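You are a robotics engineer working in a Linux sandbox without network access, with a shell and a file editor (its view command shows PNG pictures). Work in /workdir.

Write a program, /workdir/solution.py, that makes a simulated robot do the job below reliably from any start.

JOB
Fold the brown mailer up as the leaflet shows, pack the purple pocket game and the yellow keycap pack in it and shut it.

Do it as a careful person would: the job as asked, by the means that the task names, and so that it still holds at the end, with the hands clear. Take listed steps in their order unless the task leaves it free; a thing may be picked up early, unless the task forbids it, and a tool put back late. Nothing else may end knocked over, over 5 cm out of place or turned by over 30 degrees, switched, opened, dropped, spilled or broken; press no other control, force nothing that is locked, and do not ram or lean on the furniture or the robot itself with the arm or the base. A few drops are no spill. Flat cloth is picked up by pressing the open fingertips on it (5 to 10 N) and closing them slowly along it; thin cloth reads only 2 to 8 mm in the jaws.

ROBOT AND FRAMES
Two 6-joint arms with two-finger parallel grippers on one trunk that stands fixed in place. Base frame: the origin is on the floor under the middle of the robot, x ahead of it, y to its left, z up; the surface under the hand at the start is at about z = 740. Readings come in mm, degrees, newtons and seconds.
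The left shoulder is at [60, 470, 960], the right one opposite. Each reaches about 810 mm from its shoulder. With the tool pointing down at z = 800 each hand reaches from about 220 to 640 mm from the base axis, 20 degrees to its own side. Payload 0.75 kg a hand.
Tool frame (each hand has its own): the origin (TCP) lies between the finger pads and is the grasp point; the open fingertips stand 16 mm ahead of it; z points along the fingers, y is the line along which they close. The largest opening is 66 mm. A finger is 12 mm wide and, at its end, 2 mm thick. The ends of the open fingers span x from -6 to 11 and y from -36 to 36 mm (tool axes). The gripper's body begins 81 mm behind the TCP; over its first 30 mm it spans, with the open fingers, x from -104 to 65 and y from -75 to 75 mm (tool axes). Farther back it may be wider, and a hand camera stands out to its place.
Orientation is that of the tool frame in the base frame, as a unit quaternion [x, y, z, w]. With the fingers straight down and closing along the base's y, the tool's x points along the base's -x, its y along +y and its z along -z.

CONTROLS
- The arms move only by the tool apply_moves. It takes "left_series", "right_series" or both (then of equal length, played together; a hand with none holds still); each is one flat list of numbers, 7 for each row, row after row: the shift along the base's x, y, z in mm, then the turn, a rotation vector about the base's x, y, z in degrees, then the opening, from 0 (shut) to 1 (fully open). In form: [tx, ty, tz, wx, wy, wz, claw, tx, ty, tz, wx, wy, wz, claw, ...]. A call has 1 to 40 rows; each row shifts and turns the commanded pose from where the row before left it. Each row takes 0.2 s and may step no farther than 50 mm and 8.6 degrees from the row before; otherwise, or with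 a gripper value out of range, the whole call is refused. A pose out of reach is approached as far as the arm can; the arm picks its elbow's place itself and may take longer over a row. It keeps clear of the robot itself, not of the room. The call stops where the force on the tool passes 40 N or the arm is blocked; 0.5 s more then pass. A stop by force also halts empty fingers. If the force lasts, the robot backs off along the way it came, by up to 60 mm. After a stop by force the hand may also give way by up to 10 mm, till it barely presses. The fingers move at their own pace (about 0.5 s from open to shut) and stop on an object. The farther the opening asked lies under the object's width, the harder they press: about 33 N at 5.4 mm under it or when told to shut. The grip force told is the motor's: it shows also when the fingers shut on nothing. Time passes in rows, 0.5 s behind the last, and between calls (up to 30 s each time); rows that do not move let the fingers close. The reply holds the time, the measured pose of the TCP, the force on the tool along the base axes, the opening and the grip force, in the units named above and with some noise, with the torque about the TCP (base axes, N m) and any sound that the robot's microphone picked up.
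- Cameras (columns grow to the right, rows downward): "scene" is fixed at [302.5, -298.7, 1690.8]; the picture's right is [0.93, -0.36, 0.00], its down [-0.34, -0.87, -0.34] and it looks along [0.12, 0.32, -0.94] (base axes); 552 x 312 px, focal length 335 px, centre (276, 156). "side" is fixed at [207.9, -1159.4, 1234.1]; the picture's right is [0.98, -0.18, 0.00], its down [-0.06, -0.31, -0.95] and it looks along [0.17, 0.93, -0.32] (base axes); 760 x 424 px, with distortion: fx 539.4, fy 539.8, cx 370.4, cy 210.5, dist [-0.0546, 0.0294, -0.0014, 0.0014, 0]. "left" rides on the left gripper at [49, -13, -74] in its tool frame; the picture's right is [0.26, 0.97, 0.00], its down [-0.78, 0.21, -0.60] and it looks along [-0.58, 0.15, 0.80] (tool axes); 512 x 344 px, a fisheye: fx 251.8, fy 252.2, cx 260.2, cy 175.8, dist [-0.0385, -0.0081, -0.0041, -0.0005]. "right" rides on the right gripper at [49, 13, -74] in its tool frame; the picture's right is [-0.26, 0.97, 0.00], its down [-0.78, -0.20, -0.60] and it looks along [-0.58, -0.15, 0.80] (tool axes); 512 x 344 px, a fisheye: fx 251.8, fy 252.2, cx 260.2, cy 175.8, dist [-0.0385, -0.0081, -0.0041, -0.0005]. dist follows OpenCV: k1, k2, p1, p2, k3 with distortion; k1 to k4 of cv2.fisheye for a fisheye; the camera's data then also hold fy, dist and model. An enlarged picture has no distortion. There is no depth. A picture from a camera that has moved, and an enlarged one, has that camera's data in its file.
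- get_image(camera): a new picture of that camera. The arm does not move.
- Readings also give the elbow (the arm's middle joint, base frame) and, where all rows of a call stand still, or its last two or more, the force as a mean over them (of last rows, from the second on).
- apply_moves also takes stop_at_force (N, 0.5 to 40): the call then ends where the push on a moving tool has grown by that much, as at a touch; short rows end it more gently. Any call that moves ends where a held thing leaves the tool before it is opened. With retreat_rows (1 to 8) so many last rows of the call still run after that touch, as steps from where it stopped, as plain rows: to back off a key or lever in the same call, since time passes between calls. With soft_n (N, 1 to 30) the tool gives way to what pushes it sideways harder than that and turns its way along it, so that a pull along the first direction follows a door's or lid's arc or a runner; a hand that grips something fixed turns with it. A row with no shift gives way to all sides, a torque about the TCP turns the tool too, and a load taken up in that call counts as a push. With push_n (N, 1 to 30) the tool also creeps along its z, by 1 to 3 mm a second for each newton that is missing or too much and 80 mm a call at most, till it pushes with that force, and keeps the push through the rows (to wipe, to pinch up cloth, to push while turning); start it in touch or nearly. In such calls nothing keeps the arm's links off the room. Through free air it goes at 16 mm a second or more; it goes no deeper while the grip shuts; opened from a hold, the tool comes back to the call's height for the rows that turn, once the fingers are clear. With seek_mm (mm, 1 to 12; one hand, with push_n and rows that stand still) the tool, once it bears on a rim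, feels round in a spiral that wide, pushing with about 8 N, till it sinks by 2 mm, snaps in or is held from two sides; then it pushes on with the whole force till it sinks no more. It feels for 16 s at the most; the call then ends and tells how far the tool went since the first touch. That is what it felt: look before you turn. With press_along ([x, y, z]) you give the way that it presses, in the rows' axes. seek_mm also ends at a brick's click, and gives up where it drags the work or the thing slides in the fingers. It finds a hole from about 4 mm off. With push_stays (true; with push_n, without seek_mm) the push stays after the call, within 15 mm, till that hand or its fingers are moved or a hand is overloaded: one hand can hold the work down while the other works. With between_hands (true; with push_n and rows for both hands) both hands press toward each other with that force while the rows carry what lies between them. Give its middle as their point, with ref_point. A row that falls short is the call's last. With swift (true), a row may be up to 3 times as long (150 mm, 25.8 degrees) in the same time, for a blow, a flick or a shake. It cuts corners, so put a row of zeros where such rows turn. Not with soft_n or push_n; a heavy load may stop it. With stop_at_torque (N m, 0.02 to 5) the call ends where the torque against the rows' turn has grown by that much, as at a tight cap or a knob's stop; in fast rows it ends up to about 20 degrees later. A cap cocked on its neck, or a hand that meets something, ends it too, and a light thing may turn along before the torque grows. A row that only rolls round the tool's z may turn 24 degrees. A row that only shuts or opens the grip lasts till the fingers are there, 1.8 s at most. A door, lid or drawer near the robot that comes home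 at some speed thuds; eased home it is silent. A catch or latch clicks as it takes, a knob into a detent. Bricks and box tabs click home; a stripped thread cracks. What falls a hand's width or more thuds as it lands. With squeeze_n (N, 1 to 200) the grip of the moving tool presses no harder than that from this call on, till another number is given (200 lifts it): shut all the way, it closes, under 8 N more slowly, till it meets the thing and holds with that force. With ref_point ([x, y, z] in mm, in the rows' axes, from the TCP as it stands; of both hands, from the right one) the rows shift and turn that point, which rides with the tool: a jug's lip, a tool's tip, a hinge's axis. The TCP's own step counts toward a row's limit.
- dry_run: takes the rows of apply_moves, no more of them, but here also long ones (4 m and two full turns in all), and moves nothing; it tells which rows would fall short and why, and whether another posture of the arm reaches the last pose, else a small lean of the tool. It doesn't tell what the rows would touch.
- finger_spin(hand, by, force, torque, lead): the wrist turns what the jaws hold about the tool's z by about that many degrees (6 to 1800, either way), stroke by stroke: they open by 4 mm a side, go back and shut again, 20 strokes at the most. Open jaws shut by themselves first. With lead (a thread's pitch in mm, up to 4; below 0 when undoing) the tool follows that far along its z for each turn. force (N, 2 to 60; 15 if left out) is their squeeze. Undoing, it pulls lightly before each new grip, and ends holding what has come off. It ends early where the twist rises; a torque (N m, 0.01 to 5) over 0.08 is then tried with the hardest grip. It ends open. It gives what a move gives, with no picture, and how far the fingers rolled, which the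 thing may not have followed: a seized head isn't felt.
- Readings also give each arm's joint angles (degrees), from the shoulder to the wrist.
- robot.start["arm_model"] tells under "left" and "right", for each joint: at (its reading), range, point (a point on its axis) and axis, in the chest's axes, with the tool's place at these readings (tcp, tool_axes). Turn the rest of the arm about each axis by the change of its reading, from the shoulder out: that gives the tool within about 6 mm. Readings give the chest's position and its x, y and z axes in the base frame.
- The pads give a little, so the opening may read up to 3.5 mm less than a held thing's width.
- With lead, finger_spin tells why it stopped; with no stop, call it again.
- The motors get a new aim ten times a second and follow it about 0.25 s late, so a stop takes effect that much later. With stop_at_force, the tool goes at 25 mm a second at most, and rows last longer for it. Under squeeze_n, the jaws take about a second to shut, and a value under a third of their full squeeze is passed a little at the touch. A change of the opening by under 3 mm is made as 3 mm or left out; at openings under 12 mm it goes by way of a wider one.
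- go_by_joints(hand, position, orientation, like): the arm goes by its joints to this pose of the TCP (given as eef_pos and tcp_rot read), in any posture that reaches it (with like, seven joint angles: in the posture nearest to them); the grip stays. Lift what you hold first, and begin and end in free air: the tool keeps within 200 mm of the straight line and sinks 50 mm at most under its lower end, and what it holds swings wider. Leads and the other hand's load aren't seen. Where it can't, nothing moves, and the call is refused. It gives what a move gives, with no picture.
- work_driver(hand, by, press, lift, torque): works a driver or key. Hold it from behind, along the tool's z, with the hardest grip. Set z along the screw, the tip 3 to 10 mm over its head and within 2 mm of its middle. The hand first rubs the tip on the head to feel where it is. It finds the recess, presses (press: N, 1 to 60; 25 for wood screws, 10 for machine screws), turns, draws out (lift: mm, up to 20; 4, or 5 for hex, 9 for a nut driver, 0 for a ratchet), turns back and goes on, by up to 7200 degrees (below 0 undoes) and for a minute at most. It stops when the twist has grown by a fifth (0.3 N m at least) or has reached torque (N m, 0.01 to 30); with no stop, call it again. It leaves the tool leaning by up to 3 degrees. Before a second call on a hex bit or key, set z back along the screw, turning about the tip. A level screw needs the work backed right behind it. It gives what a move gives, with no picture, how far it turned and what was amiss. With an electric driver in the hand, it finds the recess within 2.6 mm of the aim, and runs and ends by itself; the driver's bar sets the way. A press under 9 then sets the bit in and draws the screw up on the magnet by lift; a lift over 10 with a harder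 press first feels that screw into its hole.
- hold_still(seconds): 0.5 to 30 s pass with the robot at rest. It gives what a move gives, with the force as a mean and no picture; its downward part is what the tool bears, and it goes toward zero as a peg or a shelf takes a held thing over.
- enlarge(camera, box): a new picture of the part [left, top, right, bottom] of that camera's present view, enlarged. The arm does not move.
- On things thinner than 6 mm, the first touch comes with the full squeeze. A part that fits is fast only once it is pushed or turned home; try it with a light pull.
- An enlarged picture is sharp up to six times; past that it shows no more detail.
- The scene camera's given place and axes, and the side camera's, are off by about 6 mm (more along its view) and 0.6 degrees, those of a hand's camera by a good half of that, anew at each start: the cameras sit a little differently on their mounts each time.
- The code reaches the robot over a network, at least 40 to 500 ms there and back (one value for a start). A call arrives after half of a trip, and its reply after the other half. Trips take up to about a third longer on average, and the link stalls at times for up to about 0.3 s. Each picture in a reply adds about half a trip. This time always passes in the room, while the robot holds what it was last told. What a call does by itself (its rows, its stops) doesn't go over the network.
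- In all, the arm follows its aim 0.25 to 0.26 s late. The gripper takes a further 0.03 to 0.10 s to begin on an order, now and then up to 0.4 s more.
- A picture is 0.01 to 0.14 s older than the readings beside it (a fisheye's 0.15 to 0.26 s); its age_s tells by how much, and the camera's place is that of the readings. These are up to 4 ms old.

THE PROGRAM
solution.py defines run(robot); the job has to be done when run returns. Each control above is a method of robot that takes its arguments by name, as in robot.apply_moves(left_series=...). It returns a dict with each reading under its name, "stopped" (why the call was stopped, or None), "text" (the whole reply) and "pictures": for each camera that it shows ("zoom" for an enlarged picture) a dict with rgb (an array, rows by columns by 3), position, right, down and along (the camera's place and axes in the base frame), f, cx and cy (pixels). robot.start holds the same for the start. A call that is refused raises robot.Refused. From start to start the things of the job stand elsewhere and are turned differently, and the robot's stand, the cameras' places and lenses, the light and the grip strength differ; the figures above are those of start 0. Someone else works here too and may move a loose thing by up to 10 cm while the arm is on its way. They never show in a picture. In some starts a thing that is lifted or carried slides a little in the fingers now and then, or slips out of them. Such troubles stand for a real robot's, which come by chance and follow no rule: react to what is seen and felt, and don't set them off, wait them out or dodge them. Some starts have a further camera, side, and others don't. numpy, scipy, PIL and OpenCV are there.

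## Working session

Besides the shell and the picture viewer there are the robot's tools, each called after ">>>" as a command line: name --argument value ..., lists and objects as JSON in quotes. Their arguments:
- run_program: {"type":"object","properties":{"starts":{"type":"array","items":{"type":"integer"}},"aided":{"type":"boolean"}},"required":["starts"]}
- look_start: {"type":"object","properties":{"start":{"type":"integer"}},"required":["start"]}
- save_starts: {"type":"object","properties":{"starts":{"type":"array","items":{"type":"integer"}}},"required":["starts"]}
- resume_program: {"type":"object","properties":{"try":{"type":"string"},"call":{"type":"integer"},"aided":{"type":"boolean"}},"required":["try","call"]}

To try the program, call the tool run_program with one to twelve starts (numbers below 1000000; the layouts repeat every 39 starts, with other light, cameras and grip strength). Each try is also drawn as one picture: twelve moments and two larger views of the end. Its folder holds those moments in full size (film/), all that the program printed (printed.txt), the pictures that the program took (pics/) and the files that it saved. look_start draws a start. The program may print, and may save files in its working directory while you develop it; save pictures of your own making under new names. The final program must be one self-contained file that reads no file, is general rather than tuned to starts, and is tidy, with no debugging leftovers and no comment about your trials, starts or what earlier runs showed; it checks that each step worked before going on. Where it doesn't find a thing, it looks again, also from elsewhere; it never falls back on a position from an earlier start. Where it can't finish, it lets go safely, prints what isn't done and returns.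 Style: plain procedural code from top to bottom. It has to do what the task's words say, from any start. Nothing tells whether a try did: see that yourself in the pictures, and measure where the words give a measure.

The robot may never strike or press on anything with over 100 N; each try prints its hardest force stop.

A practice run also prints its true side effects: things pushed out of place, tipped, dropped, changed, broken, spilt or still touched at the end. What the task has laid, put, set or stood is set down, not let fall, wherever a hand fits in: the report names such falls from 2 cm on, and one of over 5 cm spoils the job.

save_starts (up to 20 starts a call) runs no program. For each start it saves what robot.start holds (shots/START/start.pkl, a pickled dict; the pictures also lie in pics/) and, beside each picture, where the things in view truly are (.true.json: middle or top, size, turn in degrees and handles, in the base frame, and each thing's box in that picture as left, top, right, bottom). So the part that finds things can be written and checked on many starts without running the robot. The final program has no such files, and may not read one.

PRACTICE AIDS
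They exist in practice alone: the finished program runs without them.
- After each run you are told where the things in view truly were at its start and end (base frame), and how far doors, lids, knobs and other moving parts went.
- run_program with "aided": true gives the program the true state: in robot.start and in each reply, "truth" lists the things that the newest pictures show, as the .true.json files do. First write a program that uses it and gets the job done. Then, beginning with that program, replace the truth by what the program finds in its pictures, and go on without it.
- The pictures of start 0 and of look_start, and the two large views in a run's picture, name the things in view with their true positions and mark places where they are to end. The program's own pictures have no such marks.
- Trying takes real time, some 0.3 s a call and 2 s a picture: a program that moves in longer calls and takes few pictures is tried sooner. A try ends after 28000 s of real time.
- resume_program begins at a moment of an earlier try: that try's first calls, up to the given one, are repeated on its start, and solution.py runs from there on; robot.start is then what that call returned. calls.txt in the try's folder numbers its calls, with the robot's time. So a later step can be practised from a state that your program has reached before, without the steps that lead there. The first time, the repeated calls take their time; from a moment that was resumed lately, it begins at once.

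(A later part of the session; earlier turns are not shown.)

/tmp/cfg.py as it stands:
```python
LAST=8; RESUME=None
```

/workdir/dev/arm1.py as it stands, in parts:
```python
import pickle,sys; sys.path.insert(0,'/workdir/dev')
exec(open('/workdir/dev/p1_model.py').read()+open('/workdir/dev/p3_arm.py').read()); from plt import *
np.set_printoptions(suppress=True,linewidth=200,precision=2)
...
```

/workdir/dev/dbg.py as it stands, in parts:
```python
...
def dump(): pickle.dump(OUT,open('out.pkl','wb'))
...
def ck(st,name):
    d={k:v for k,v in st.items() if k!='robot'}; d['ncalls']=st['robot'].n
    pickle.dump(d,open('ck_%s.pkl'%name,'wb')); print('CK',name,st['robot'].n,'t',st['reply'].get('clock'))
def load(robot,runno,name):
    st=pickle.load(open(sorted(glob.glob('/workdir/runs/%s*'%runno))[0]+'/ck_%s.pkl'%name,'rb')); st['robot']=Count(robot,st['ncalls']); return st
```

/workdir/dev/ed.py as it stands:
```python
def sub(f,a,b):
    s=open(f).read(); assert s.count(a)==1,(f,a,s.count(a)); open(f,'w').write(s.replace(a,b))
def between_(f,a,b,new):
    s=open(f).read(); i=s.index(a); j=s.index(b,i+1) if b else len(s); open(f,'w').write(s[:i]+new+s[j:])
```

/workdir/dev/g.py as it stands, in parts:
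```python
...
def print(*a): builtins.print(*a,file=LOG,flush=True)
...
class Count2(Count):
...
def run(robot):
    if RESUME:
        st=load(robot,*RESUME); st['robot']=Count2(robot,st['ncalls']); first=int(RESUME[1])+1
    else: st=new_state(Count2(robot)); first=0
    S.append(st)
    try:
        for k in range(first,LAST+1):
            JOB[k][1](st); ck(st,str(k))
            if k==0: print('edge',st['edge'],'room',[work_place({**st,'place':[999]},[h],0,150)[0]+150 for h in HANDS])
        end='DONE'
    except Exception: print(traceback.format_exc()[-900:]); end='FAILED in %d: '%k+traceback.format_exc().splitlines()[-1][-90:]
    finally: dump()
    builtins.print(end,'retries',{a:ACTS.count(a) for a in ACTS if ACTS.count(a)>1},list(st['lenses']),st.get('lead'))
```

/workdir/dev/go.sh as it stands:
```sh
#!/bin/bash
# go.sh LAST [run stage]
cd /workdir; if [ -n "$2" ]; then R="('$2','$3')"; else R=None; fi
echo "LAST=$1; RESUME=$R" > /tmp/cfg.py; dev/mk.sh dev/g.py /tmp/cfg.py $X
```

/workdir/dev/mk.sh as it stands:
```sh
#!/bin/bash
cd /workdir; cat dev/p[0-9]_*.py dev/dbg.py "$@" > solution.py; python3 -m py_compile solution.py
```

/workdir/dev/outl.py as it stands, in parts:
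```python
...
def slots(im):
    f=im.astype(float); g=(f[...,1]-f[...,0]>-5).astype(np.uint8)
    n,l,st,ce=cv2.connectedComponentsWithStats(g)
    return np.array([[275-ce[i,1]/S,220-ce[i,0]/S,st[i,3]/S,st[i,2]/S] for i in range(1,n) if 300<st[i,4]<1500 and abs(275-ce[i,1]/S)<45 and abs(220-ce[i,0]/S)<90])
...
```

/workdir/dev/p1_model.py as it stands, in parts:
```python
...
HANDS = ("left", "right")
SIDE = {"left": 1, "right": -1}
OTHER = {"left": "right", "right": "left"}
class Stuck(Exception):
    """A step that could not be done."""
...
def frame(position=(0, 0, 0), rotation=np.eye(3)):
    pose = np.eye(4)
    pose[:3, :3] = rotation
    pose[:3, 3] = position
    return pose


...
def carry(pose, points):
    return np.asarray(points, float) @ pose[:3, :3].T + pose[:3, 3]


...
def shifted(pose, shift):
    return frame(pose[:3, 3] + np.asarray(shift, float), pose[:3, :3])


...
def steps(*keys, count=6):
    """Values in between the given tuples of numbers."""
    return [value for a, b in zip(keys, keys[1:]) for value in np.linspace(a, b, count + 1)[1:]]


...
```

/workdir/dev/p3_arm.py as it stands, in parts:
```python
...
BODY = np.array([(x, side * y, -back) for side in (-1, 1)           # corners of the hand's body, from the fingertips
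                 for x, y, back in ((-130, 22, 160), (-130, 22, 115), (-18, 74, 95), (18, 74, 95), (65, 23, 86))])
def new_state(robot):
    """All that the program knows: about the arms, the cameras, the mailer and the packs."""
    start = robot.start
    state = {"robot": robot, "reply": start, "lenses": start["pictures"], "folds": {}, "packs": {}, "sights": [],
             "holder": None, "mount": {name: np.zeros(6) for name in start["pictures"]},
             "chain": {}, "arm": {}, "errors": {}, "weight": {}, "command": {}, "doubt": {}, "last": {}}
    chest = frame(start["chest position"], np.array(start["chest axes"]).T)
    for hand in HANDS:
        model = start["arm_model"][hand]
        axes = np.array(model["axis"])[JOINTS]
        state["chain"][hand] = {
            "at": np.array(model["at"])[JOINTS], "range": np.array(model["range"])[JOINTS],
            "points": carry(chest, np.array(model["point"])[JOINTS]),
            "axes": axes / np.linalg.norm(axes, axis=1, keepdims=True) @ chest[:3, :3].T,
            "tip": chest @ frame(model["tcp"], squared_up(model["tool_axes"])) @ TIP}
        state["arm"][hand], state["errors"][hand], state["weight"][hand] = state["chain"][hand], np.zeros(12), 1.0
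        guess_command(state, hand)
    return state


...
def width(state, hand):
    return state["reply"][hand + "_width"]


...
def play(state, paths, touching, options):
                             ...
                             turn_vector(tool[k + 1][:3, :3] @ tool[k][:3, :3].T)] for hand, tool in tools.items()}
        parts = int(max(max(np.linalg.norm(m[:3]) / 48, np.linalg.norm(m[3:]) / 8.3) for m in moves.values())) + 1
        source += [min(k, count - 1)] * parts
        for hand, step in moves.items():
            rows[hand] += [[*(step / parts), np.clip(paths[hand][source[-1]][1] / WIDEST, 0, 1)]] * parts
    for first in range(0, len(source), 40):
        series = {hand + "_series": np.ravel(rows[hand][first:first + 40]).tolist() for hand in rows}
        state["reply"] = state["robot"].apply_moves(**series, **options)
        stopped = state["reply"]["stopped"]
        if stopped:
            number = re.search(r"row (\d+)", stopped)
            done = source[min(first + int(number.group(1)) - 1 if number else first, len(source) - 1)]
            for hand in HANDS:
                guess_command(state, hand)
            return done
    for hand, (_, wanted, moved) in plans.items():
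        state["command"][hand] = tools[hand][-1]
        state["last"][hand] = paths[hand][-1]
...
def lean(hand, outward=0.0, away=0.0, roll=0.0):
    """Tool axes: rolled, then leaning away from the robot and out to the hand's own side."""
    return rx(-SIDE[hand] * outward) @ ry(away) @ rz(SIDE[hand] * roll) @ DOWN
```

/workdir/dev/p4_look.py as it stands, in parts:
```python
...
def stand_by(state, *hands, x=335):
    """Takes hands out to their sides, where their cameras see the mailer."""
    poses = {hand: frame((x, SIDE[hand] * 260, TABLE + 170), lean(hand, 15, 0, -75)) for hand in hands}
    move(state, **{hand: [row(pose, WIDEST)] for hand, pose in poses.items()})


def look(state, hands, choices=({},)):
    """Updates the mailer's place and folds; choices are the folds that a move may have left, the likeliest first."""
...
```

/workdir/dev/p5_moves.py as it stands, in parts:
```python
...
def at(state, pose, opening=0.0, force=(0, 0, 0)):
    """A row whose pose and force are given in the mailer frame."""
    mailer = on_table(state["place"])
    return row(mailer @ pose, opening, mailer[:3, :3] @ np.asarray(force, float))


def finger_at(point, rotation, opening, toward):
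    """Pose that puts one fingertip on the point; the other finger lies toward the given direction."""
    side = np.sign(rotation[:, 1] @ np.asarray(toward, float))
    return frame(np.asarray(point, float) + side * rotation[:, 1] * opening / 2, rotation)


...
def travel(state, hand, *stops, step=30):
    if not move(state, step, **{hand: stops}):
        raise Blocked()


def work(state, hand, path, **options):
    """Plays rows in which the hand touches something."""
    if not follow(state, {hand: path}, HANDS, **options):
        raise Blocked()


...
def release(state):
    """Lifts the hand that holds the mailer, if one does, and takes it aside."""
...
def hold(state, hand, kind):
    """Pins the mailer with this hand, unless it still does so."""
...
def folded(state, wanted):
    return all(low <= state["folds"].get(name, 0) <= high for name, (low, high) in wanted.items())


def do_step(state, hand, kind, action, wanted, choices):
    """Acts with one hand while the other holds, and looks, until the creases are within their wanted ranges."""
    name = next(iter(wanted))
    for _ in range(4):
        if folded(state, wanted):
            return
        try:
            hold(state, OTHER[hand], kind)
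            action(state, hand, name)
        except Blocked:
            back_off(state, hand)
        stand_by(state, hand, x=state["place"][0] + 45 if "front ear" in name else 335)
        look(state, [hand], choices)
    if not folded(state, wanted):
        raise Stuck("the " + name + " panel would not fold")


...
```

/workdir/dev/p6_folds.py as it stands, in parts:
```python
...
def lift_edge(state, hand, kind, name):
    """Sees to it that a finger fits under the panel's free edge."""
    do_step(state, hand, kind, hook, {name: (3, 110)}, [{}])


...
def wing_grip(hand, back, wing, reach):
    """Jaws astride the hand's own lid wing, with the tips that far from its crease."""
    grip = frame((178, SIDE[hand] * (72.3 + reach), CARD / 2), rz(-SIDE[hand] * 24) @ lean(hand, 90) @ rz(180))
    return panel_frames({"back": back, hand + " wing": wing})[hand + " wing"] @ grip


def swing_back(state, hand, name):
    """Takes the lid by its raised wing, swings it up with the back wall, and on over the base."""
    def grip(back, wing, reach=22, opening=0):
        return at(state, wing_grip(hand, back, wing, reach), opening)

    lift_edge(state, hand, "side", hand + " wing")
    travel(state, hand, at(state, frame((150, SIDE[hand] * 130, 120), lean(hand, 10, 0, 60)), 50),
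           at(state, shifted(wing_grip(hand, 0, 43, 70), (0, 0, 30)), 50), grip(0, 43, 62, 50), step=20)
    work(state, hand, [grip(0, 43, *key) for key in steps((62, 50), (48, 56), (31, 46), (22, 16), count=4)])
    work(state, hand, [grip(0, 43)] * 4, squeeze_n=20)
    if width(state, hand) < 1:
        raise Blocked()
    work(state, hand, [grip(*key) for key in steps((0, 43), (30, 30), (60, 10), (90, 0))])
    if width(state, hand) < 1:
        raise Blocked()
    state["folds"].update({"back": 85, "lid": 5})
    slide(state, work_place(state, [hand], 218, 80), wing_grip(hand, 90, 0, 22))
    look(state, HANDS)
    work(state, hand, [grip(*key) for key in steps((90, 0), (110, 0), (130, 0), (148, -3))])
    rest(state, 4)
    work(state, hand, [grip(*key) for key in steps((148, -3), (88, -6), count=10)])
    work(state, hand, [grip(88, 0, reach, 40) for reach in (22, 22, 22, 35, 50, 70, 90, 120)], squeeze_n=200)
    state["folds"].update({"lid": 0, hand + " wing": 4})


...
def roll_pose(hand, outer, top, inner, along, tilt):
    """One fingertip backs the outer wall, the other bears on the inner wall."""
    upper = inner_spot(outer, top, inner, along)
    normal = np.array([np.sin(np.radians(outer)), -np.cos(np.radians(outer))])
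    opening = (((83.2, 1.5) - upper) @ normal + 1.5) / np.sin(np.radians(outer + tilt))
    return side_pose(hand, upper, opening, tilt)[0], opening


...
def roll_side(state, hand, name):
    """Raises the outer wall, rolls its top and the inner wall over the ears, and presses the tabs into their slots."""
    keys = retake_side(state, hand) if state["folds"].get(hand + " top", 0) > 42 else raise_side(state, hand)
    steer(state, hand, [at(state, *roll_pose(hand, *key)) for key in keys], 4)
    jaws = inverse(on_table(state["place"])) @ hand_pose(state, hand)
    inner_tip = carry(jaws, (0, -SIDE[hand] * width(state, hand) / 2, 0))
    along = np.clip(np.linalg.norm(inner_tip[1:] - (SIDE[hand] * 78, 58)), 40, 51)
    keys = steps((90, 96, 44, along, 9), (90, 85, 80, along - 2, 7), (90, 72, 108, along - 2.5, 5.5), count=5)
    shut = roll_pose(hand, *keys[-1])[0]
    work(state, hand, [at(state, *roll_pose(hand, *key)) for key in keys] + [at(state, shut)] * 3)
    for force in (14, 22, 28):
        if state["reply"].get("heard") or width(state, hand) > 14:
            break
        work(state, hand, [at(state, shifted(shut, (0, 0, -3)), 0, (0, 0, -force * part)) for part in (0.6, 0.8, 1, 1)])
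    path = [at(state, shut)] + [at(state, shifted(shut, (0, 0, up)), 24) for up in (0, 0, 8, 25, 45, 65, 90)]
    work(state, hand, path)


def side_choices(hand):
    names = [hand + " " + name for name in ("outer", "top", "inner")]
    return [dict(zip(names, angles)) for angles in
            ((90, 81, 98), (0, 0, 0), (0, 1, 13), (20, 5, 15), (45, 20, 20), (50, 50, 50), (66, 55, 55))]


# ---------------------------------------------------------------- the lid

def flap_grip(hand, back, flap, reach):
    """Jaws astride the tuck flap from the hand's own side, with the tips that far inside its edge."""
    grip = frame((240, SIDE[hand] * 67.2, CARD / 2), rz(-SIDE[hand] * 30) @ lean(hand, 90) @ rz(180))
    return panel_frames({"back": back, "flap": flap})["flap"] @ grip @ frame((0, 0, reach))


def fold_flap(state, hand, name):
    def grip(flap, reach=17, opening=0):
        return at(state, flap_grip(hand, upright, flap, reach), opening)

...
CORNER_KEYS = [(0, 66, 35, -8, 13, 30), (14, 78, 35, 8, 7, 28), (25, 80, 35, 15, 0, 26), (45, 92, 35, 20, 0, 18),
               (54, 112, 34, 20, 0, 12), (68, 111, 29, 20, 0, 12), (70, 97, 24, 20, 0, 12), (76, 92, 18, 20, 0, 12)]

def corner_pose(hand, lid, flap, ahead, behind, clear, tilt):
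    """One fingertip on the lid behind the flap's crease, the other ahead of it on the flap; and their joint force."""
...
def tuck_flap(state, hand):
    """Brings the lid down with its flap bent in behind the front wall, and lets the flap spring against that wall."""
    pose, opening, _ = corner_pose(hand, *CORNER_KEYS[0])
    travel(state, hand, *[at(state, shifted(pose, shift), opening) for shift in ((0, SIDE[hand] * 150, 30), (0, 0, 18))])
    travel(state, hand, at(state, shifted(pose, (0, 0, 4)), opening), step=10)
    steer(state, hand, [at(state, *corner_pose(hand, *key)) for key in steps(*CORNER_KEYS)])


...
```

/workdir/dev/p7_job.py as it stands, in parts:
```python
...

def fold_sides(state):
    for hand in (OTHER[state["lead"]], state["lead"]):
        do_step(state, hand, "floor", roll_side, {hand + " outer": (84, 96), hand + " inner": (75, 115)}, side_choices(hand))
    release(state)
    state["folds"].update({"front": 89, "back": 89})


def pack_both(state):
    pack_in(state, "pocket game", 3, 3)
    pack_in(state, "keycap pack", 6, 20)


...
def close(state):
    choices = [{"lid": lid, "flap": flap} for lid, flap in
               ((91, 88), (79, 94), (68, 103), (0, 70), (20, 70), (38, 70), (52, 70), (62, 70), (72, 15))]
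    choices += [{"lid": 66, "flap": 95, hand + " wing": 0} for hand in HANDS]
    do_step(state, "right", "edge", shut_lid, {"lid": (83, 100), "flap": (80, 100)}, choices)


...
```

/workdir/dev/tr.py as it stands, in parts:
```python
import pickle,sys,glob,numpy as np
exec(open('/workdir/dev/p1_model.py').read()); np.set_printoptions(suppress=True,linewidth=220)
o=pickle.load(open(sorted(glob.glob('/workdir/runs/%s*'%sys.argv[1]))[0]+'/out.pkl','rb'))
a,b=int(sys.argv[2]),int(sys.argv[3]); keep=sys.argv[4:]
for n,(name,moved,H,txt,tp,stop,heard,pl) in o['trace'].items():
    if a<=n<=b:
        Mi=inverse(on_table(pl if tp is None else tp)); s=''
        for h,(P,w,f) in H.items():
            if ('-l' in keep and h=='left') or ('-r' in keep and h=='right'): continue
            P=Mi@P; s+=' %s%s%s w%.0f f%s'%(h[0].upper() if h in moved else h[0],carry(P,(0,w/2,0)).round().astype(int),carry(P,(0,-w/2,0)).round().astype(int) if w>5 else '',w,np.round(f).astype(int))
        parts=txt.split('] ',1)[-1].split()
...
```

```bash
cd /workdir/dev; cat ed.py; python3 - <<'EOF'
from ed import *
# clicks
sub('p3_arm.py','''"holder": None, "mount"''','''"holder": None, "clicks": 0, "mount"''')
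sub('p3_arm.py','''        stopped = state["reply"]["stopped"]
''','''        state["clicks"] += str(state["reply"].get("heard")).count("click")
        stopped = state["reply"]["stopped"]
''')
# wing approach
sub('p6_folds.py','''    lift_edge(state, hand, "side", hand + " wing")
    travel(state, hand, at(state, frame((150, SIDE[hand] * 130, 120), lean(hand, 10, 0, 60)), 50),
           at(state, shifted(wing_grip(hand, 0, 43, 70), (0, 0, 30)), 50), grip(0, 43, 62, 50), step=20)
    work(state, hand, [grip(0, 43, *key) for key in steps((62, 50), (48, 56), (31, 46), (22, 16), count=4)])
    work(state, hand, [grip(0, 43)] * 4, squeeze_n=20)
''','''    def scoop(v, z, opening):
        return at(state, finger_at((178, SIDE[hand] * v, z), wing_grip(hand, 0, 43, 0)[:3, :3], opening, (0, 0, 1)), opening)

    lift_edge(state, hand, "side", hand + " wing")
    travel(state, hand, at(state, frame((150, SIDE[hand] * 130, 120), lean(hand, 10, 0, 60)), 44),
           scoop(140, 60, 44), scoop(134, 20, 44), step=20)
    path = [scoop(*key) for key in steps((134, 20, 44), (130, 4, 44), (113, 3.5, 44), (104, 6, 34), (94, 10.5, 16), count=4)]
    work(state, hand, path + [grip(0, 43)] * 4, squeeze_n=20)
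''')
# sides
between_('p6_folds.py','''    keys = steps((90, 96, 44, along, 9)''','''def side_choices''','''    keys = steps((90, 96, 44, along, 9), (90, 85, 80, along - 2, 7), (90, 72, 108, along - 2.5, 5.5), count=5)
    work(state, hand, [at(state, *roll_pose(hand, *key)) for key in keys])
    pinch_side(state, hand, roll_pose(hand, *keys[-1])[0])


def pinch_side(state, hand, pose):
    """Squeezes a rolled side, afresh as long as its tabs drag on the floor, and pushes them into their slots."""
    for _ in range(4):
        work(state, hand, [at(state, pose)] * 3)
        if width(state, hand) < 10.5:
            break
        work(state, hand, [at(state, pose, width(state, hand) + 7)] * 3)
    path = [at(state, shifted(pose, (0, 0, -3)), 0, (0, 0, -force)) for force in (0, 6, 12, 18, 18, 18)]
    path += [at(state, pose)] + [at(state, shifted(pose, (0, 0, up)), 24) for up in (0, 0, 8, 25, 45, 65, 90)]
    work(state, hand, path)


def pinch_again(state, hand):
    """Sets the jaws over a side that stands but has not locked."""
    pose = roll_pose(hand, 90, 72, 108, 46, 3)[0]
    hold(state, OTHER[hand], "floor")
    travel(state, hand, *[at(state, shifted(pose, (0, 0, up)), 44) for up in (100, 60)])
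    work(state, hand, [at(state, shifted(pose, (0, 0, up)), 44) for up in (45, 30, 15, 5, 0)])
    pinch_side(state, hand, pose)
    stand_by(state, hand)


''')
sub('p6_folds.py','''"""Raises the outer wall, rolls its top and the inner wall over the ears, and presses the tabs into their slots."""''','''"""Raises the outer wall, and rolls its top and the inner wall over the ears."""''')
between_('p7_job.py','''def fold_sides(state):''','''def pack_both''','''def fold_side(state, hand):
    """Rolls one side up and presses on its top until both of its tabs have clicked home."""
    wanted, choices = {hand + " outer": (84, 96), hand + " inner": (75, 115)}, side_choices(hand)
    state["clicks"] = 0
    for _ in range(3):
        if folded(state, wanted):
            pinch_again(state, hand)
        do_step(state, hand, "floor", roll_side, wanted, choices)
        hold(state, hand, "rim")
        release(state)
        look(state, [hand], choices)
        if state["clicks"] >= 2 and folded(state, wanted):
            return
    if not folded(state, wanted):
        raise Stuck("the " + hand + " side would not lock")


def fold_sides(state):
    for hand in (OTHER[state["lead"]], state["lead"]):
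        fold_side(state, hand)
    state["folds"].update({"front": 89, "back": 89})


''')
sub('p6_folds.py','''((90, 81, 98), (0, 0, 0)''','''((90, 87, 92), (0, 0, 0)''')
# lid
sub('p6_folds.py','''(68, 111, 29, 20, 0, 12), (70, 97, 24, 20, 0, 12), (76, 92, 18, 20, 0, 12)]''','''(69, 111, 29, 20, 0, 12), (70, 80, 22, 20, 0, 12), (75, 76, 15, 20, 0, 12)]''')
sub('p6_folds.py','''    pose, opening, _ = corner_pose(hand, *CORNER_KEYS[0])
''','''    pose, opening, _ = corner_pose(hand, *CORNER_KEYS[0])
    hold(state, OTHER[hand], "edge")
''')
sub('p5_moves.py','''            hold(state, OTHER[hand], kind)
            action''','''            if kind:
                hold(state, OTHER[hand], kind)
            action''')
sub('p7_job.py','''do_step(state, "right", "edge", shut_lid''','''do_step(state, "right", None, shut_lid''')
EOF
python3 - <<'EOF'
exec(''.join(open('/workdir/dev/'+f).read() for f in ['p1_model.py','p2_vision.py','p3_arm.py','p4_look.py','p5_moves.py','p6_folds.py']))
np.set_printoptions(suppress=True,precision=1,linewidth=200)
for k in CORNER_KEYS[3:]:
    P,o,f=corner_pose('right',*k); print(k,carry(P,(0,o/2,0)),carry(P,(0,-o/2,0)),round(o,1),f)
for hand in HANDS:
    P=wing_grip(hand,0,43,22); print(carry(P,(0,8,0)),carry(P,(0,-8,0)), finger_at((178, SIDE[hand] * 94, 10.5), wing_grip(hand, 0, 43, 0)[:3, :3], 16, (0, 0, 1))[:3,3],P[:3,3])
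    P=finger_at((178, SIDE[hand] * 113, 3.5), wing_grip(hand, 0, 43, 0)[:3, :3], 44, (0, 0, 1)); print(carry(P,BODY)[:,2])
EOF
```

```text
def sub(f,a,b):
    s=open(f).read(); assert s.count(a)==1,(f,a,s.count(a)); open(f,'w').write(s.replace(a,b))
def between_(f,a,b,new):
    s=open(f).read(); i=s.index(a); j=s.index(b,i+1) if b else len(s); open(f,'w').write(s[:i]+new+s[j:])
(45, 92, 35, 20, 0, 18) [-43.   12.  109.3] [ -2.7  12.  120.1] 41.8 [-0.8  0.  -1.8]
(54, 112, 34, 20, 0, 12) [-38.8  12.   88.2] [-11.6  12.  109.8] 34.7 [-0.2  0.  -2.3]
(69, 111, 29, 20, 0, 12) [-43.7  12.   68.5] [-22.6  12.   91.3] 31.1 [ 0.4  0.  -2.8]
(70, 80, 22, 20, 0, 12) [-54.5  12.   78. ] [-22.7  12.   90.3] 34.1 [-0.4  0.  -2.8]
(75, 76, 15, 20, 0, 12) [-53.4  12.   75.5] [-25.   12.   83.7] 29.6 [-0.2  0.  -3. ]
[178.   82.9  22.4] [178.   93.8  10.7] [178.   88.5  16.4] [178.   88.4  16.5]
[139.2 111.2  29.7  19.7  38.3 171.4 143.4 137.9 127.9  72. ]
[178.  -93.8  10.7] [178.  -82.9  22.4] [178.  -88.5  16.4] [178.  -88.4  16.5]
[171.4 143.4 137.9 127.9  72.  139.2 111.2  29.7  19.7  38.3]
```

```bash
cd /workdir/dev; python3 - <<'EOF'
from ed import *
sub('dbg.py',"pickle.dump(d,open('ck_%s.pkl'%name,'wb'));","pickle.dump(d,open('ck_%s.pkl'%name,'wb'));")
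sub('g.py','''    if RESUME:
        st=load(robot,*RESUME); st['robot']=Count2(robot,st['ncalls']); first=int(RESUME[1])+1
''','''    global LAST
    if robot.start['clock']>1:
        found=[]
        for f in sorted(glob.glob('/workdir/runs/*/log.txt'))[::-1]:
            for l in open(f):
                if l.startswith('CK') and abs(float(l.split()[-1])-robot.start['clock'])<4: found.append((f.split('/')[-2],l.split()[1]))
        cands=[(load(robot,*c),c) for c in found]
        st,c=min(cands,key=lambda x:np.abs(np.subtract(x[0]['reply']['left_joint angles']+x[0]['reply']['right_joint angles'],robot.start['left_joint angles']+robot.start['right_joint angles'])).sum()+abs(x[0]['reply']['clock']-robot.start['clock']))
        print('resumed',c); st.setdefault('clicks',0); st['robot']=Count2(robot,st['ncalls']); first=int(c[1])+1
        if LAST<0: LAST=min(first-LAST-1,8)
''')
EOF
./go.sh -1; grep CK ../runs/077_start{27,12,23}/log.txt
```

```text
../runs/077_start27/log.txt:CK 0 43 t 117.2
../runs/077_start27/log.txt:CK 1 69 t 163.3
../runs/077_start12/log.txt:CK 0 43 t 100.6
../runs/077_start12/log.txt:CK 1 77 t 148.1
../runs/077_start12/log.txt:CK 2 122 t 270.5
../runs/077_start12/log.txt:CK 3 160 t 373.4
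../runs/077_start12/log.txt:CK 4 224 t 528.3
../runs/077_start12/log.txt:CK 5 296 t 725.6
../runs/077_start12/log.txt:CK 6 332 t 809.5
../runs/077_start12/log.txt:CK 7 397 t 969.8
../runs/077_start23/log.txt:CK 0 43 t 116.4
../runs/077_start23/log.txt:CK 1 65 t 154.2
../runs/077_start23/log.txt:CK 2 101 t 255.8
../runs/077_start23/log.txt:CK 3 139 t 369.5
../runs/077_start23/log.txt:CK 4 203 t 540.4
../runs/077_start23/log.txt:CK 5 276 t 759.9
../runs/077_start23/log.txt:CK 6 312 t 854.1
../runs/077_start23/log.txt:CK 7 365 t 998.6
../runs/077_start23/log.txt:CK 8 436 t 1172.8
```

>>> resume_program --try "077_start27" --call 69 --aided true

```text
start 27: the program ran to its end; ended at 264 s after 35 calls; force stops 0; side effects: mailer right roll is still touched; picture: runs/078_start27/film.png
truly, at the start (base frame, mm): brown mailer middle [232.0, -96.0, 741.0], turned -76.0 degrees; purple pocket game middle [262.0, 258.0, 748.0], turned -12.0 degrees; brown mailer inside top [236.0, -95.0, 743.0], turned -76.0 degrees; yellow keycap pack middle [331.0, -368.0, 748.0], turned -13.0 degrees; brown mailer left lid wing middle [366.0, 33.0, 741.0], turned to 0.0 degrees (shut 90.0, open 0.0); brown mailer left back ear middle [285.0, 23.0, 741.0], turned to 0.0 degrees (shut 90.0, open 0.0); brown mailer lid middle [388.0, -57.0, 741.0], turned to -0.0 degrees (shut 90.0, open 0.0); brown mailer back wall middle [311.0, -77.0, 741.0], turned to -0.0 degrees (shut 90.0, open 0.0); brown mailer tuck flap middle [461.0, -39.0, 741.0], turned to -0.0 degrees (shut 90.0, open 0.0); brown mailer left outer wall middle [205.0, 12.0, 741.0], turned to -0.0 degrees (shut 90.0, open 0.0); brown mailer right inner wall middle [275.0, -266.0, 741.0],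 turned to 0.0 degrees (shut 90.0, open 0.0); brown mailer left wall top middle [197.0, 43.0, 741.0], turned to 0.0 degrees (shut 90.0, open 0.0); brown mailer left inner wall middle [190.0, 73.0, 741.0], turned to 0.0 degrees (shut 90.0, open 0.0); brown mailer right wall top middle [268.0, -236.0, 741.0], turned to 0.0 degrees (shut 90.0, open 0.0); brown mailer right back ear middle [335.0, -177.0, 741.0], turned to 0.0 degrees (shut 90.0, open 0.0); brown mailer right outer wall middle [260.0, -205.0, 741.0], turned to -0.0 degrees (shut 90.0, open 0.0)
truly, at the end (base frame, mm): brown mailer middle [386.0, 3.0, 742.0], turned -90.0 degrees; purple pocket game middle [383.0, 423.0, 748.0], turned 90.0 degrees; brown mailer inside top [390.0, 3.0, 743.0], turned -90.0 degrees; yellow keycap pack middle [385.0, -429.0, 748.0], turned 90.0 degrees; brown mailer right wall top middle [385.0, -141.0, 741.0], turned to -0.1 degrees (shut 90.0, open 0.0); brown mailer right inner wall middle [385.0, -172.0, 742.0], turned to 1.2 degrees (shut 90.0, open 0.0); brown mailer right outer wall middle [385.0, -109.0, 742.0], turned to -0.5 degrees (shut 90.0, open 0.0); brown mailer right back ear middle [443.0, -100.0, 768.0], turned to -1.1 degrees (shut 90.0, open 0.0); brown mailer right front ear middle [306.0, -100.0, 742.0], turned to 1.1 degrees (shut 90.0, open 0.0); brown mailer right lid wing middle [458.0, -90.0, 848.0], turned to 1.2 degrees (shut 90.0, open 0.0); brown mailer back wall middle [444.0, 3.0, 770.0], turned to 78.8 degrees (shut 90.0, open 0.0); brown mailer front wall middle [305.0, 3.0, 742.0], turned to 0.3 degrees (shut 90.0, open 0.0); brown mailer lid middle [459.0, 3.0, 848.0], turned to 0.3 degrees (shut 90.0, open 0.0); brown mailer left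 inner wall middle [386.0, 178.0, 742.0], turned to 0.1 degrees (shut 90.0, open 0.0); brown mailer left lid wing middle [457.0, 96.0, 848.0], turned to 4.2 degrees (shut 90.0, open 0.0); brown mailer left wall top middle [386.0, 147.0, 742.0], turned to 0.2 degrees (shut 90.0, open 0.0)
truly, parts that move: brown mailer left lid wing turns from 90 (shut) to 0 (open) degrees: 0 at the start, -5.9 to 40.3 on the way, 4.2 at the end; brown mailer left back ear turns from 90 (shut) to 0 (open) degrees: 0 at the start, -6.2 to 0.3 on the way, -1.1 at the end; brown mailer lid turns from 90 (shut) to 0 (open) degrees: -0 at the start, -0.1 to 11.8 on the way, 0.3 at the end; brown mailer back wall turns from 90 (shut) to 0 (open) degrees: -0 at the start, -0.1 to 80.3 on the way, 78.8 at the end; brown mailer tuck flap turns from 90 (shut) to 0 (open) degrees: -0 at the start, -0 to 0.4 on the way, 0.4 at the end; brown mailer left outer wall turns from 90 (shut) to 0 (open) degrees: -0 at the start, -0.4 to 0.4 on the way, 0.2 at the end; brown mailer right inner wall turns from 90 (shut) to 0 (open) degrees: 0 at the start, 0 to 1.2 on the way, 1.2 at the end; brown mailer left wall top turns from 90 (shut) to 0 (open) degrees: 0 at the start, 0 to 0.3 on the way, 0.2 at the end
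DONE retries {} ['scene', 'right', 'left', 'side'] left
```

>>> resume_program --try "077_start12" --call 224 --aided true

```text
start 12: the program ran to its end; ended at 783 s after 100 calls; force stops 0; side effects: none; picture: runs/079_start12/film.png
truly, at the start (base frame, mm): brown mailer middle [384.0, -27.0, 741.0], turned -56.0 degrees; purple pocket game middle [378.0, 184.0, 748.0], turned -2.0 degrees; brown mailer inside top [387.0, -24.0, 743.0], turned -56.0 degrees; yellow keycap pack middle [386.0, -367.0, 748.0], turned -178.0 degrees; brown mailer left outer wall middle [321.0, 67.0, 741.0], turned to -0.0 degrees (shut 90.0, open 0.0); brown mailer right front ear middle [375.0, -156.0, 741.0], turned to -0.0 degrees (shut 90.0, open 0.0); brown mailer left wall top middle [304.0, 93.0, 741.0], turned to 0.0 degrees (shut 90.0, open 0.0); brown mailer left back ear middle [393.0, 103.0, 741.0], turned to 0.0 degrees (shut 90.0, open 0.0); brown mailer front wall middle [317.0, -71.0, 741.0], turned to 0.0 degrees (shut 90.0, open 0.0); brown mailer left inner wall middle [286.0, 119.0, 741.0], turned to 0.0 degrees (shut 90.0, open 0.0); brown mailer left front ear middle [260.0, 15.0, 741.0], turned to -0.0 degrees (shut 90.0, open 0.0); brown mailer back wall middle [451.0, 19.0, 741.0], turned to -0.0 degrees (shut 90.0, open 0.0); brown mailer right outer wall middle [446.0, -120.0, 741.0], turned to -0.0 degrees (shut 90.0, open 0.0); brown mailer left lid wing middle [466.0, 140.0, 741.0], turned to 0.0 degrees (shut 90.0, open 0.0); brown mailer right wall top middle [464.0, -146.0, 741.0], turned to 0.0 degrees (shut 90.0, open 0.0); brown mailer right inner wall middle [481.0, -172.0, 741.0], turned to 0.0 degrees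 (shut 90.0, open 0.0)
truly, at the end (base frame, mm): brown mailer middle [380.0, 2.0, 741.0], turned -94.0 degrees; purple pocket game middle [379.0, 426.0, 748.0], turned -90.0 degrees; brown mailer inside top [384.0, 2.0, 743.0], turned -94.0 degrees; yellow keycap pack middle [381.0, -425.0, 748.0], turned -91.0 degrees; brown mailer right lid wing middle [427.0, -94.0, 850.0], turned to 0.6 degrees (shut 90.0, open 0.0); brown mailer left lid wing middle [438.0, 91.0, 850.0], turned to 7.7 degrees (shut 90.0, open 0.0); brown mailer left wall top middle [386.0, 82.0, 798.0], turned to 93.0 degrees (shut 90.0, open 0.0); brown mailer right wall top middle [375.0, -78.0, 798.0], turned to 93.1 degrees (shut 90.0, open 0.0); brown mailer left front ear middle [357.0, 84.0, 769.0], turned to 89.4 degrees (shut 90.0, open 0.0); brown mailer right outer wall middle [374.0, -81.0, 770.0], turned to 89.5 degrees (shut 90.0, open 0.0); brown mailer left outer wall middle [387.0, 85.0, 770.0], turned to 89.5 degrees (shut 90.0, open 0.0); brown mailer right front ear middle [345.0, -76.0, 769.0], turned to 89.4 degrees (shut 90.0, open 0.0); brown mailer left inner wall middle [386.0, 78.0, 770.0], turned to 86.2 degrees (shut 90.0, open 0.0); brown mailer right inner wall middle [375.0, -74.0, 770.0], turned to 86.2 degrees (shut 90.0, open 0.0); brown mailer right back ear middle [404.0, -80.0, 769.0], turned to 89.4 degrees (shut 90.0, open 0.0); brown mailer left back ear middle [416.0, 80.0, 769.0], turned to 89.4 degrees (shut 90.0, open 0.0)
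truly, parts that move: brown mailer left outer wall turns from 90 (shut) to 0 (open) degrees: -0 at the start, -0.2 to 90.5 on the way, 89.5 at the end; brown mailer right front ear turns from 90 (shut) to 0 (open) degrees: -0 at the start, -29.1 to 161.4 on the way, 89.4 at the end; brown mailer left wall top turns from 90 (shut) to 0 (open) degrees: 0 at the start, -0.1 to 98.8 on the way, 93 at the end; brown mailer left back ear turns from 90 (shut) to 0 (open) degrees: 0 at the start, -37 to 157.7 on the way, 89.4 at the end; brown mailer front wall turns from 90 (shut) to 0 (open) degrees: 0 at the start, 0 to 149 on the way, 89.3 at the end; brown mailer left inner wall turns from 90 (shut) to 0 (open) degrees: 0 at the start, 0 to 109.4 on the way, 86.2 at the end; brown mailer left front ear turns from 90 (shut) to 0 (open) degrees: -0 at the start, -29.1 to 161.1 on the way, 89.4 at the end; brown mailer back wall turns from 90 (shut) to 0 (open) degrees: -0 at the start, -0.1 to 151.1 on the way, 89.3 at the end
DONE retries {} ['scene', 'right', 'left', 'side'] left
```

>>> resume_program --try "077_start23" --call 365 --aided true

```text
start 23: the program ran to its end; ended at 1082 s after 31 calls; force stops 0; side effects: none; picture: runs/080_start23/film.png
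truly, at the start (base frame, mm): brown mailer middle [250.0, 110.0, 741.0], turned -67.0 degrees; purple pocket game middle [312.0, 340.0, 748.0], turned -73.0 degrees; brown mailer inside top [254.0, 112.0, 743.0], turned -67.0 degrees; yellow keycap pack middle [324.0, -281.0, 748.0], turned 144.0 degrees; brown mailer right inner wall middle [318.0, -51.0, 741.0], turned to 0.0 degrees (shut 90.0, open 0.0); brown mailer right wall top middle [306.0, -22.0, 741.0], turned to 0.0 degrees (shut 90.0, open 0.0); brown mailer right outer wall middle [294.0, 7.0, 741.0], turned to -0.0 degrees (shut 90.0, open 0.0); brown mailer left lid wing middle [362.0, 258.0, 741.0], turned to 0.0 degrees (shut 90.0, open 0.0); brown mailer right back ear middle [363.0, 46.0, 741.0], turned to 0.0 degrees (shut 90.0, open 0.0); brown mailer right front ear middle [217.0, -16.0, 741.0], turned to -0.0 degrees (shut 90.0, open 0.0); brown mailer tuck flap middle [468.0, 202.0, 741.0], turned to -0.0 degrees (shut 90.0, open 0.0); brown mailer right lid wing middle [434.0, 87.0, 741.0], turned to 0.0 degrees (shut 90.0, open 0.0); brown mailer left back ear middle [283.0, 236.0, 741.0], turned to 0.0 degrees (shut 90.0, open 0.0); brown mailer lid middle [398.0, 172.0, 741.0], turned to -0.0 degrees (shut 90.0, open 0.0); brown mailer back wall middle [325.0, 142.0, 741.0], turned to -0.0 degrees (shut 90.0, open 0.0); brown mailer front wall middle [176.0, 79.0, 741.0], turned to 0.0 degrees (shut 90.0, open 0.0)
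truly, at the end (base frame, mm): brown mailer middle [383.0, -2.0, 741.0], turned -92.0 degrees; purple pocket game middle [386.0, -3.0, 751.0], turned -92.0 degrees; brown mailer inside top [387.0, -2.0, 743.0], turned -92.0 degrees; yellow keycap pack middle [388.0, -5.0, 768.0], turned 88.0 degrees; brown mailer right wall top middle [381.0, -83.0, 798.0], turned to 94.7 degrees (shut 90.0, open 0.0); brown mailer left wall top middle [386.0, 78.0, 798.0], turned to 94.2 degrees (shut 90.0, open 0.0); brown mailer right outer wall middle [380.0, -86.0, 770.0], turned to 89.5 degrees (shut 90.0, open 0.0); brown mailer right front ear middle [351.0, -82.0, 769.0], turned to 89.5 degrees (shut 90.0, open 0.0); brown mailer left front ear middle [356.0, 79.0, 769.0], turned to 89.5 degrees (shut 90.0, open 0.0); brown mailer left outer wall middle [386.0, 81.0, 770.0], turned to 89.5 degrees (shut 90.0, open 0.0); brown mailer right inner wall middle [381.0, -79.0, 770.0], turned to 84.6 degrees (shut 90.0, open 0.0); brown mailer right lid wing middle [382.0, -74.0, 775.0], turned to 92.3 degrees (shut 90.0, open 0.0); brown mailer left inner wall middle [386.0, 74.0, 770.0], turned to 85.1 degrees (shut 90.0, open 0.0); brown mailer right back ear middle [410.0, -83.0, 768.0], turned to 89.5 degrees (shut 90.0, open 0.0); brown mailer left lid wing middle [386.0, 68.0, 776.0], turned to 94.5 degrees (shut 90.0, open 0.0); brown mailer left back ear middle [415.0, 77.0, 768.0], turned to 89.5 degrees (shut 90.0, open 0.0)
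truly, parts that move: brown mailer right inner wall turns from 90 (shut) to 0 (open) degrees: 0 at the start, 0 to 109.4 on the way, 84.6 at the end; brown mailer right wall top turns from 90 (shut) to 0 (open) degrees: 0 at the start, -0.2 to 99.2 on the way, 94.7 at the end; brown mailer right outer wall turns from 90 (shut) to 0 (open) degrees: -0 at the start, -0.3 to 90.5 on the way, 89.5 at the end; brown mailer left lid wing turns from 90 (shut) to 0 (open) degrees: 0 at the start, -5.9 to 161.2 on the way, 94.5 at the end; brown mailer right back ear turns from 90 (shut) to 0 (open) degrees: 0 at the start, -38.5 to 157.9 on the way, 89.5 at the end; brown mailer right front ear turns from 90 (shut) to 0 (open) degrees: -0 at the start, -34.6 to 159.6 on the way, 89.5 at the end; brown mailer tuck flap turns from 90 (shut) to 0 (open) degrees: -0 at the start, -0 to 121.5 on the way, 88 at the end; brown mailer right lid wing turns from 90 (shut) to 0 (open) degrees: 0 at the start, 0 to 157.6 on the way, 92.3 at the end
DONE retries {} ['scene', 'right', 'left', 'side'] left
```

```bash
cd /workdir/dev; python3 pin.py 079; grep -h "HEARD\|roll\|STOP" ../runs/079_start12/log.txt | cut -c1-100; python3 tr.py 080_start23 378 390 L T -l | cut -c1-120; python3 tr.py 078_start27 86 93 lw L B -r | cut -c1-120
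```

```text
079_start12 r 252 mid [ 7.2 77.9 14.4] tilt 5.7 yaw -1.3 71/102 w13 | 70/104 w12 | 70/105 w19 | 70/109 w9 | 76/102 w24
079_start12 l 301 mid [ 7.9 76.9 15. ] tilt 5.9 yaw -1.8 71/101 w14 | 69/107 w11 | 69/108 w18 | 70/109 w9 | 76/102 w24
roll_side r right outer @234
   STOP 250 stopped in row 3 (right hand): the held thing left the tool; the commanded pose is now t
   HEARD 267 click, click
roll_side l left outer @283
   STOP 299 stopped in row 3 (left hand): the held thing left the tool; the commanded pose is now th
   HEARD 316 click, click
378 R[ -8 14 159][ 38 14 152] w46 f[-1 -1 1] [382  -1  -2] t1 L:9 T:86  
379 R[-20 14 150][ 22 13 144] w43 f[4 3 2] [382  -1  -2] t1 L:20 T:82  
380 R[-45 14 107][ -3 14 118] w43 f[0 0 1] [382  -1  -2] t0 L:43 T:94  
381 R[-37 13 88][-11 13 108] w33 f[0 6 3] [382  -1  -2] t0 L:51 T:118  
382 R[-39 13 69][-18 12 92] w31 f[-1 0 1] [382  -1  -2] t0 L:64 T:121 stopped in row 9 (right hand): the held thing left
383 R[-39 13 68][-18 13 91] w31 f[-2 1 3] [382  -1  -2] t0 L:64 T:121  
384 R[-53 12 75][-20 12 87] w35 f[1 2 1] [382  -1  -2] t0 L:68 T:103  
385 R[-51 13 76][-23 13 84] w29 f[ 0 -3 1] [382  -1  -2] t0 L:71 T:102  
386 r[-51 13 77][-22 13 85] w29 f[-1 -2 1] [382  -1  -2] t0 L:71 T:102  
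387 r[-51 13 76][-23 13 84] w29 f[ 0 -1 1] [382  -1  -2] t0 L:71 T:102  
388 R[-53 12 70][-27 12 70] w26 f[4 4 3] [383  -2  -2] t0 L:82 T:96  
389 R[-55 13 64][-29 13 60] w26 f[-4 -5 0] [383  -2  -2] t0 L:89 T:89  
390 R[-55 12 61][-29 12 58] w26 f[-1 -1 5] [383  -2  -2] t0 L:91 T:88  
88 L[171 113 99][180 142 67] w44 f[ 2 -1 2] [269  57   8] t0 lw:13  
89 L[178 106 54][178 135 22] w44 f[-2 1 0] [269  57   8] t0 lw:13  
90 L[177 89 20] w2 f[ 0 -1 0] [269  57   8] t1 lw:40  
91 L[ 61 95 128] w2 f[1 1 0] [264  57  10] t0 B:80 L:9 lw:0  
92 L[ 62 93 128] w2 f[-4 3 1] [386   3   0] t1 B:79 L:9 lw:0  
```

```bash
cd /workdir/dev; ./go.sh 8
```

```text
(no output)
```

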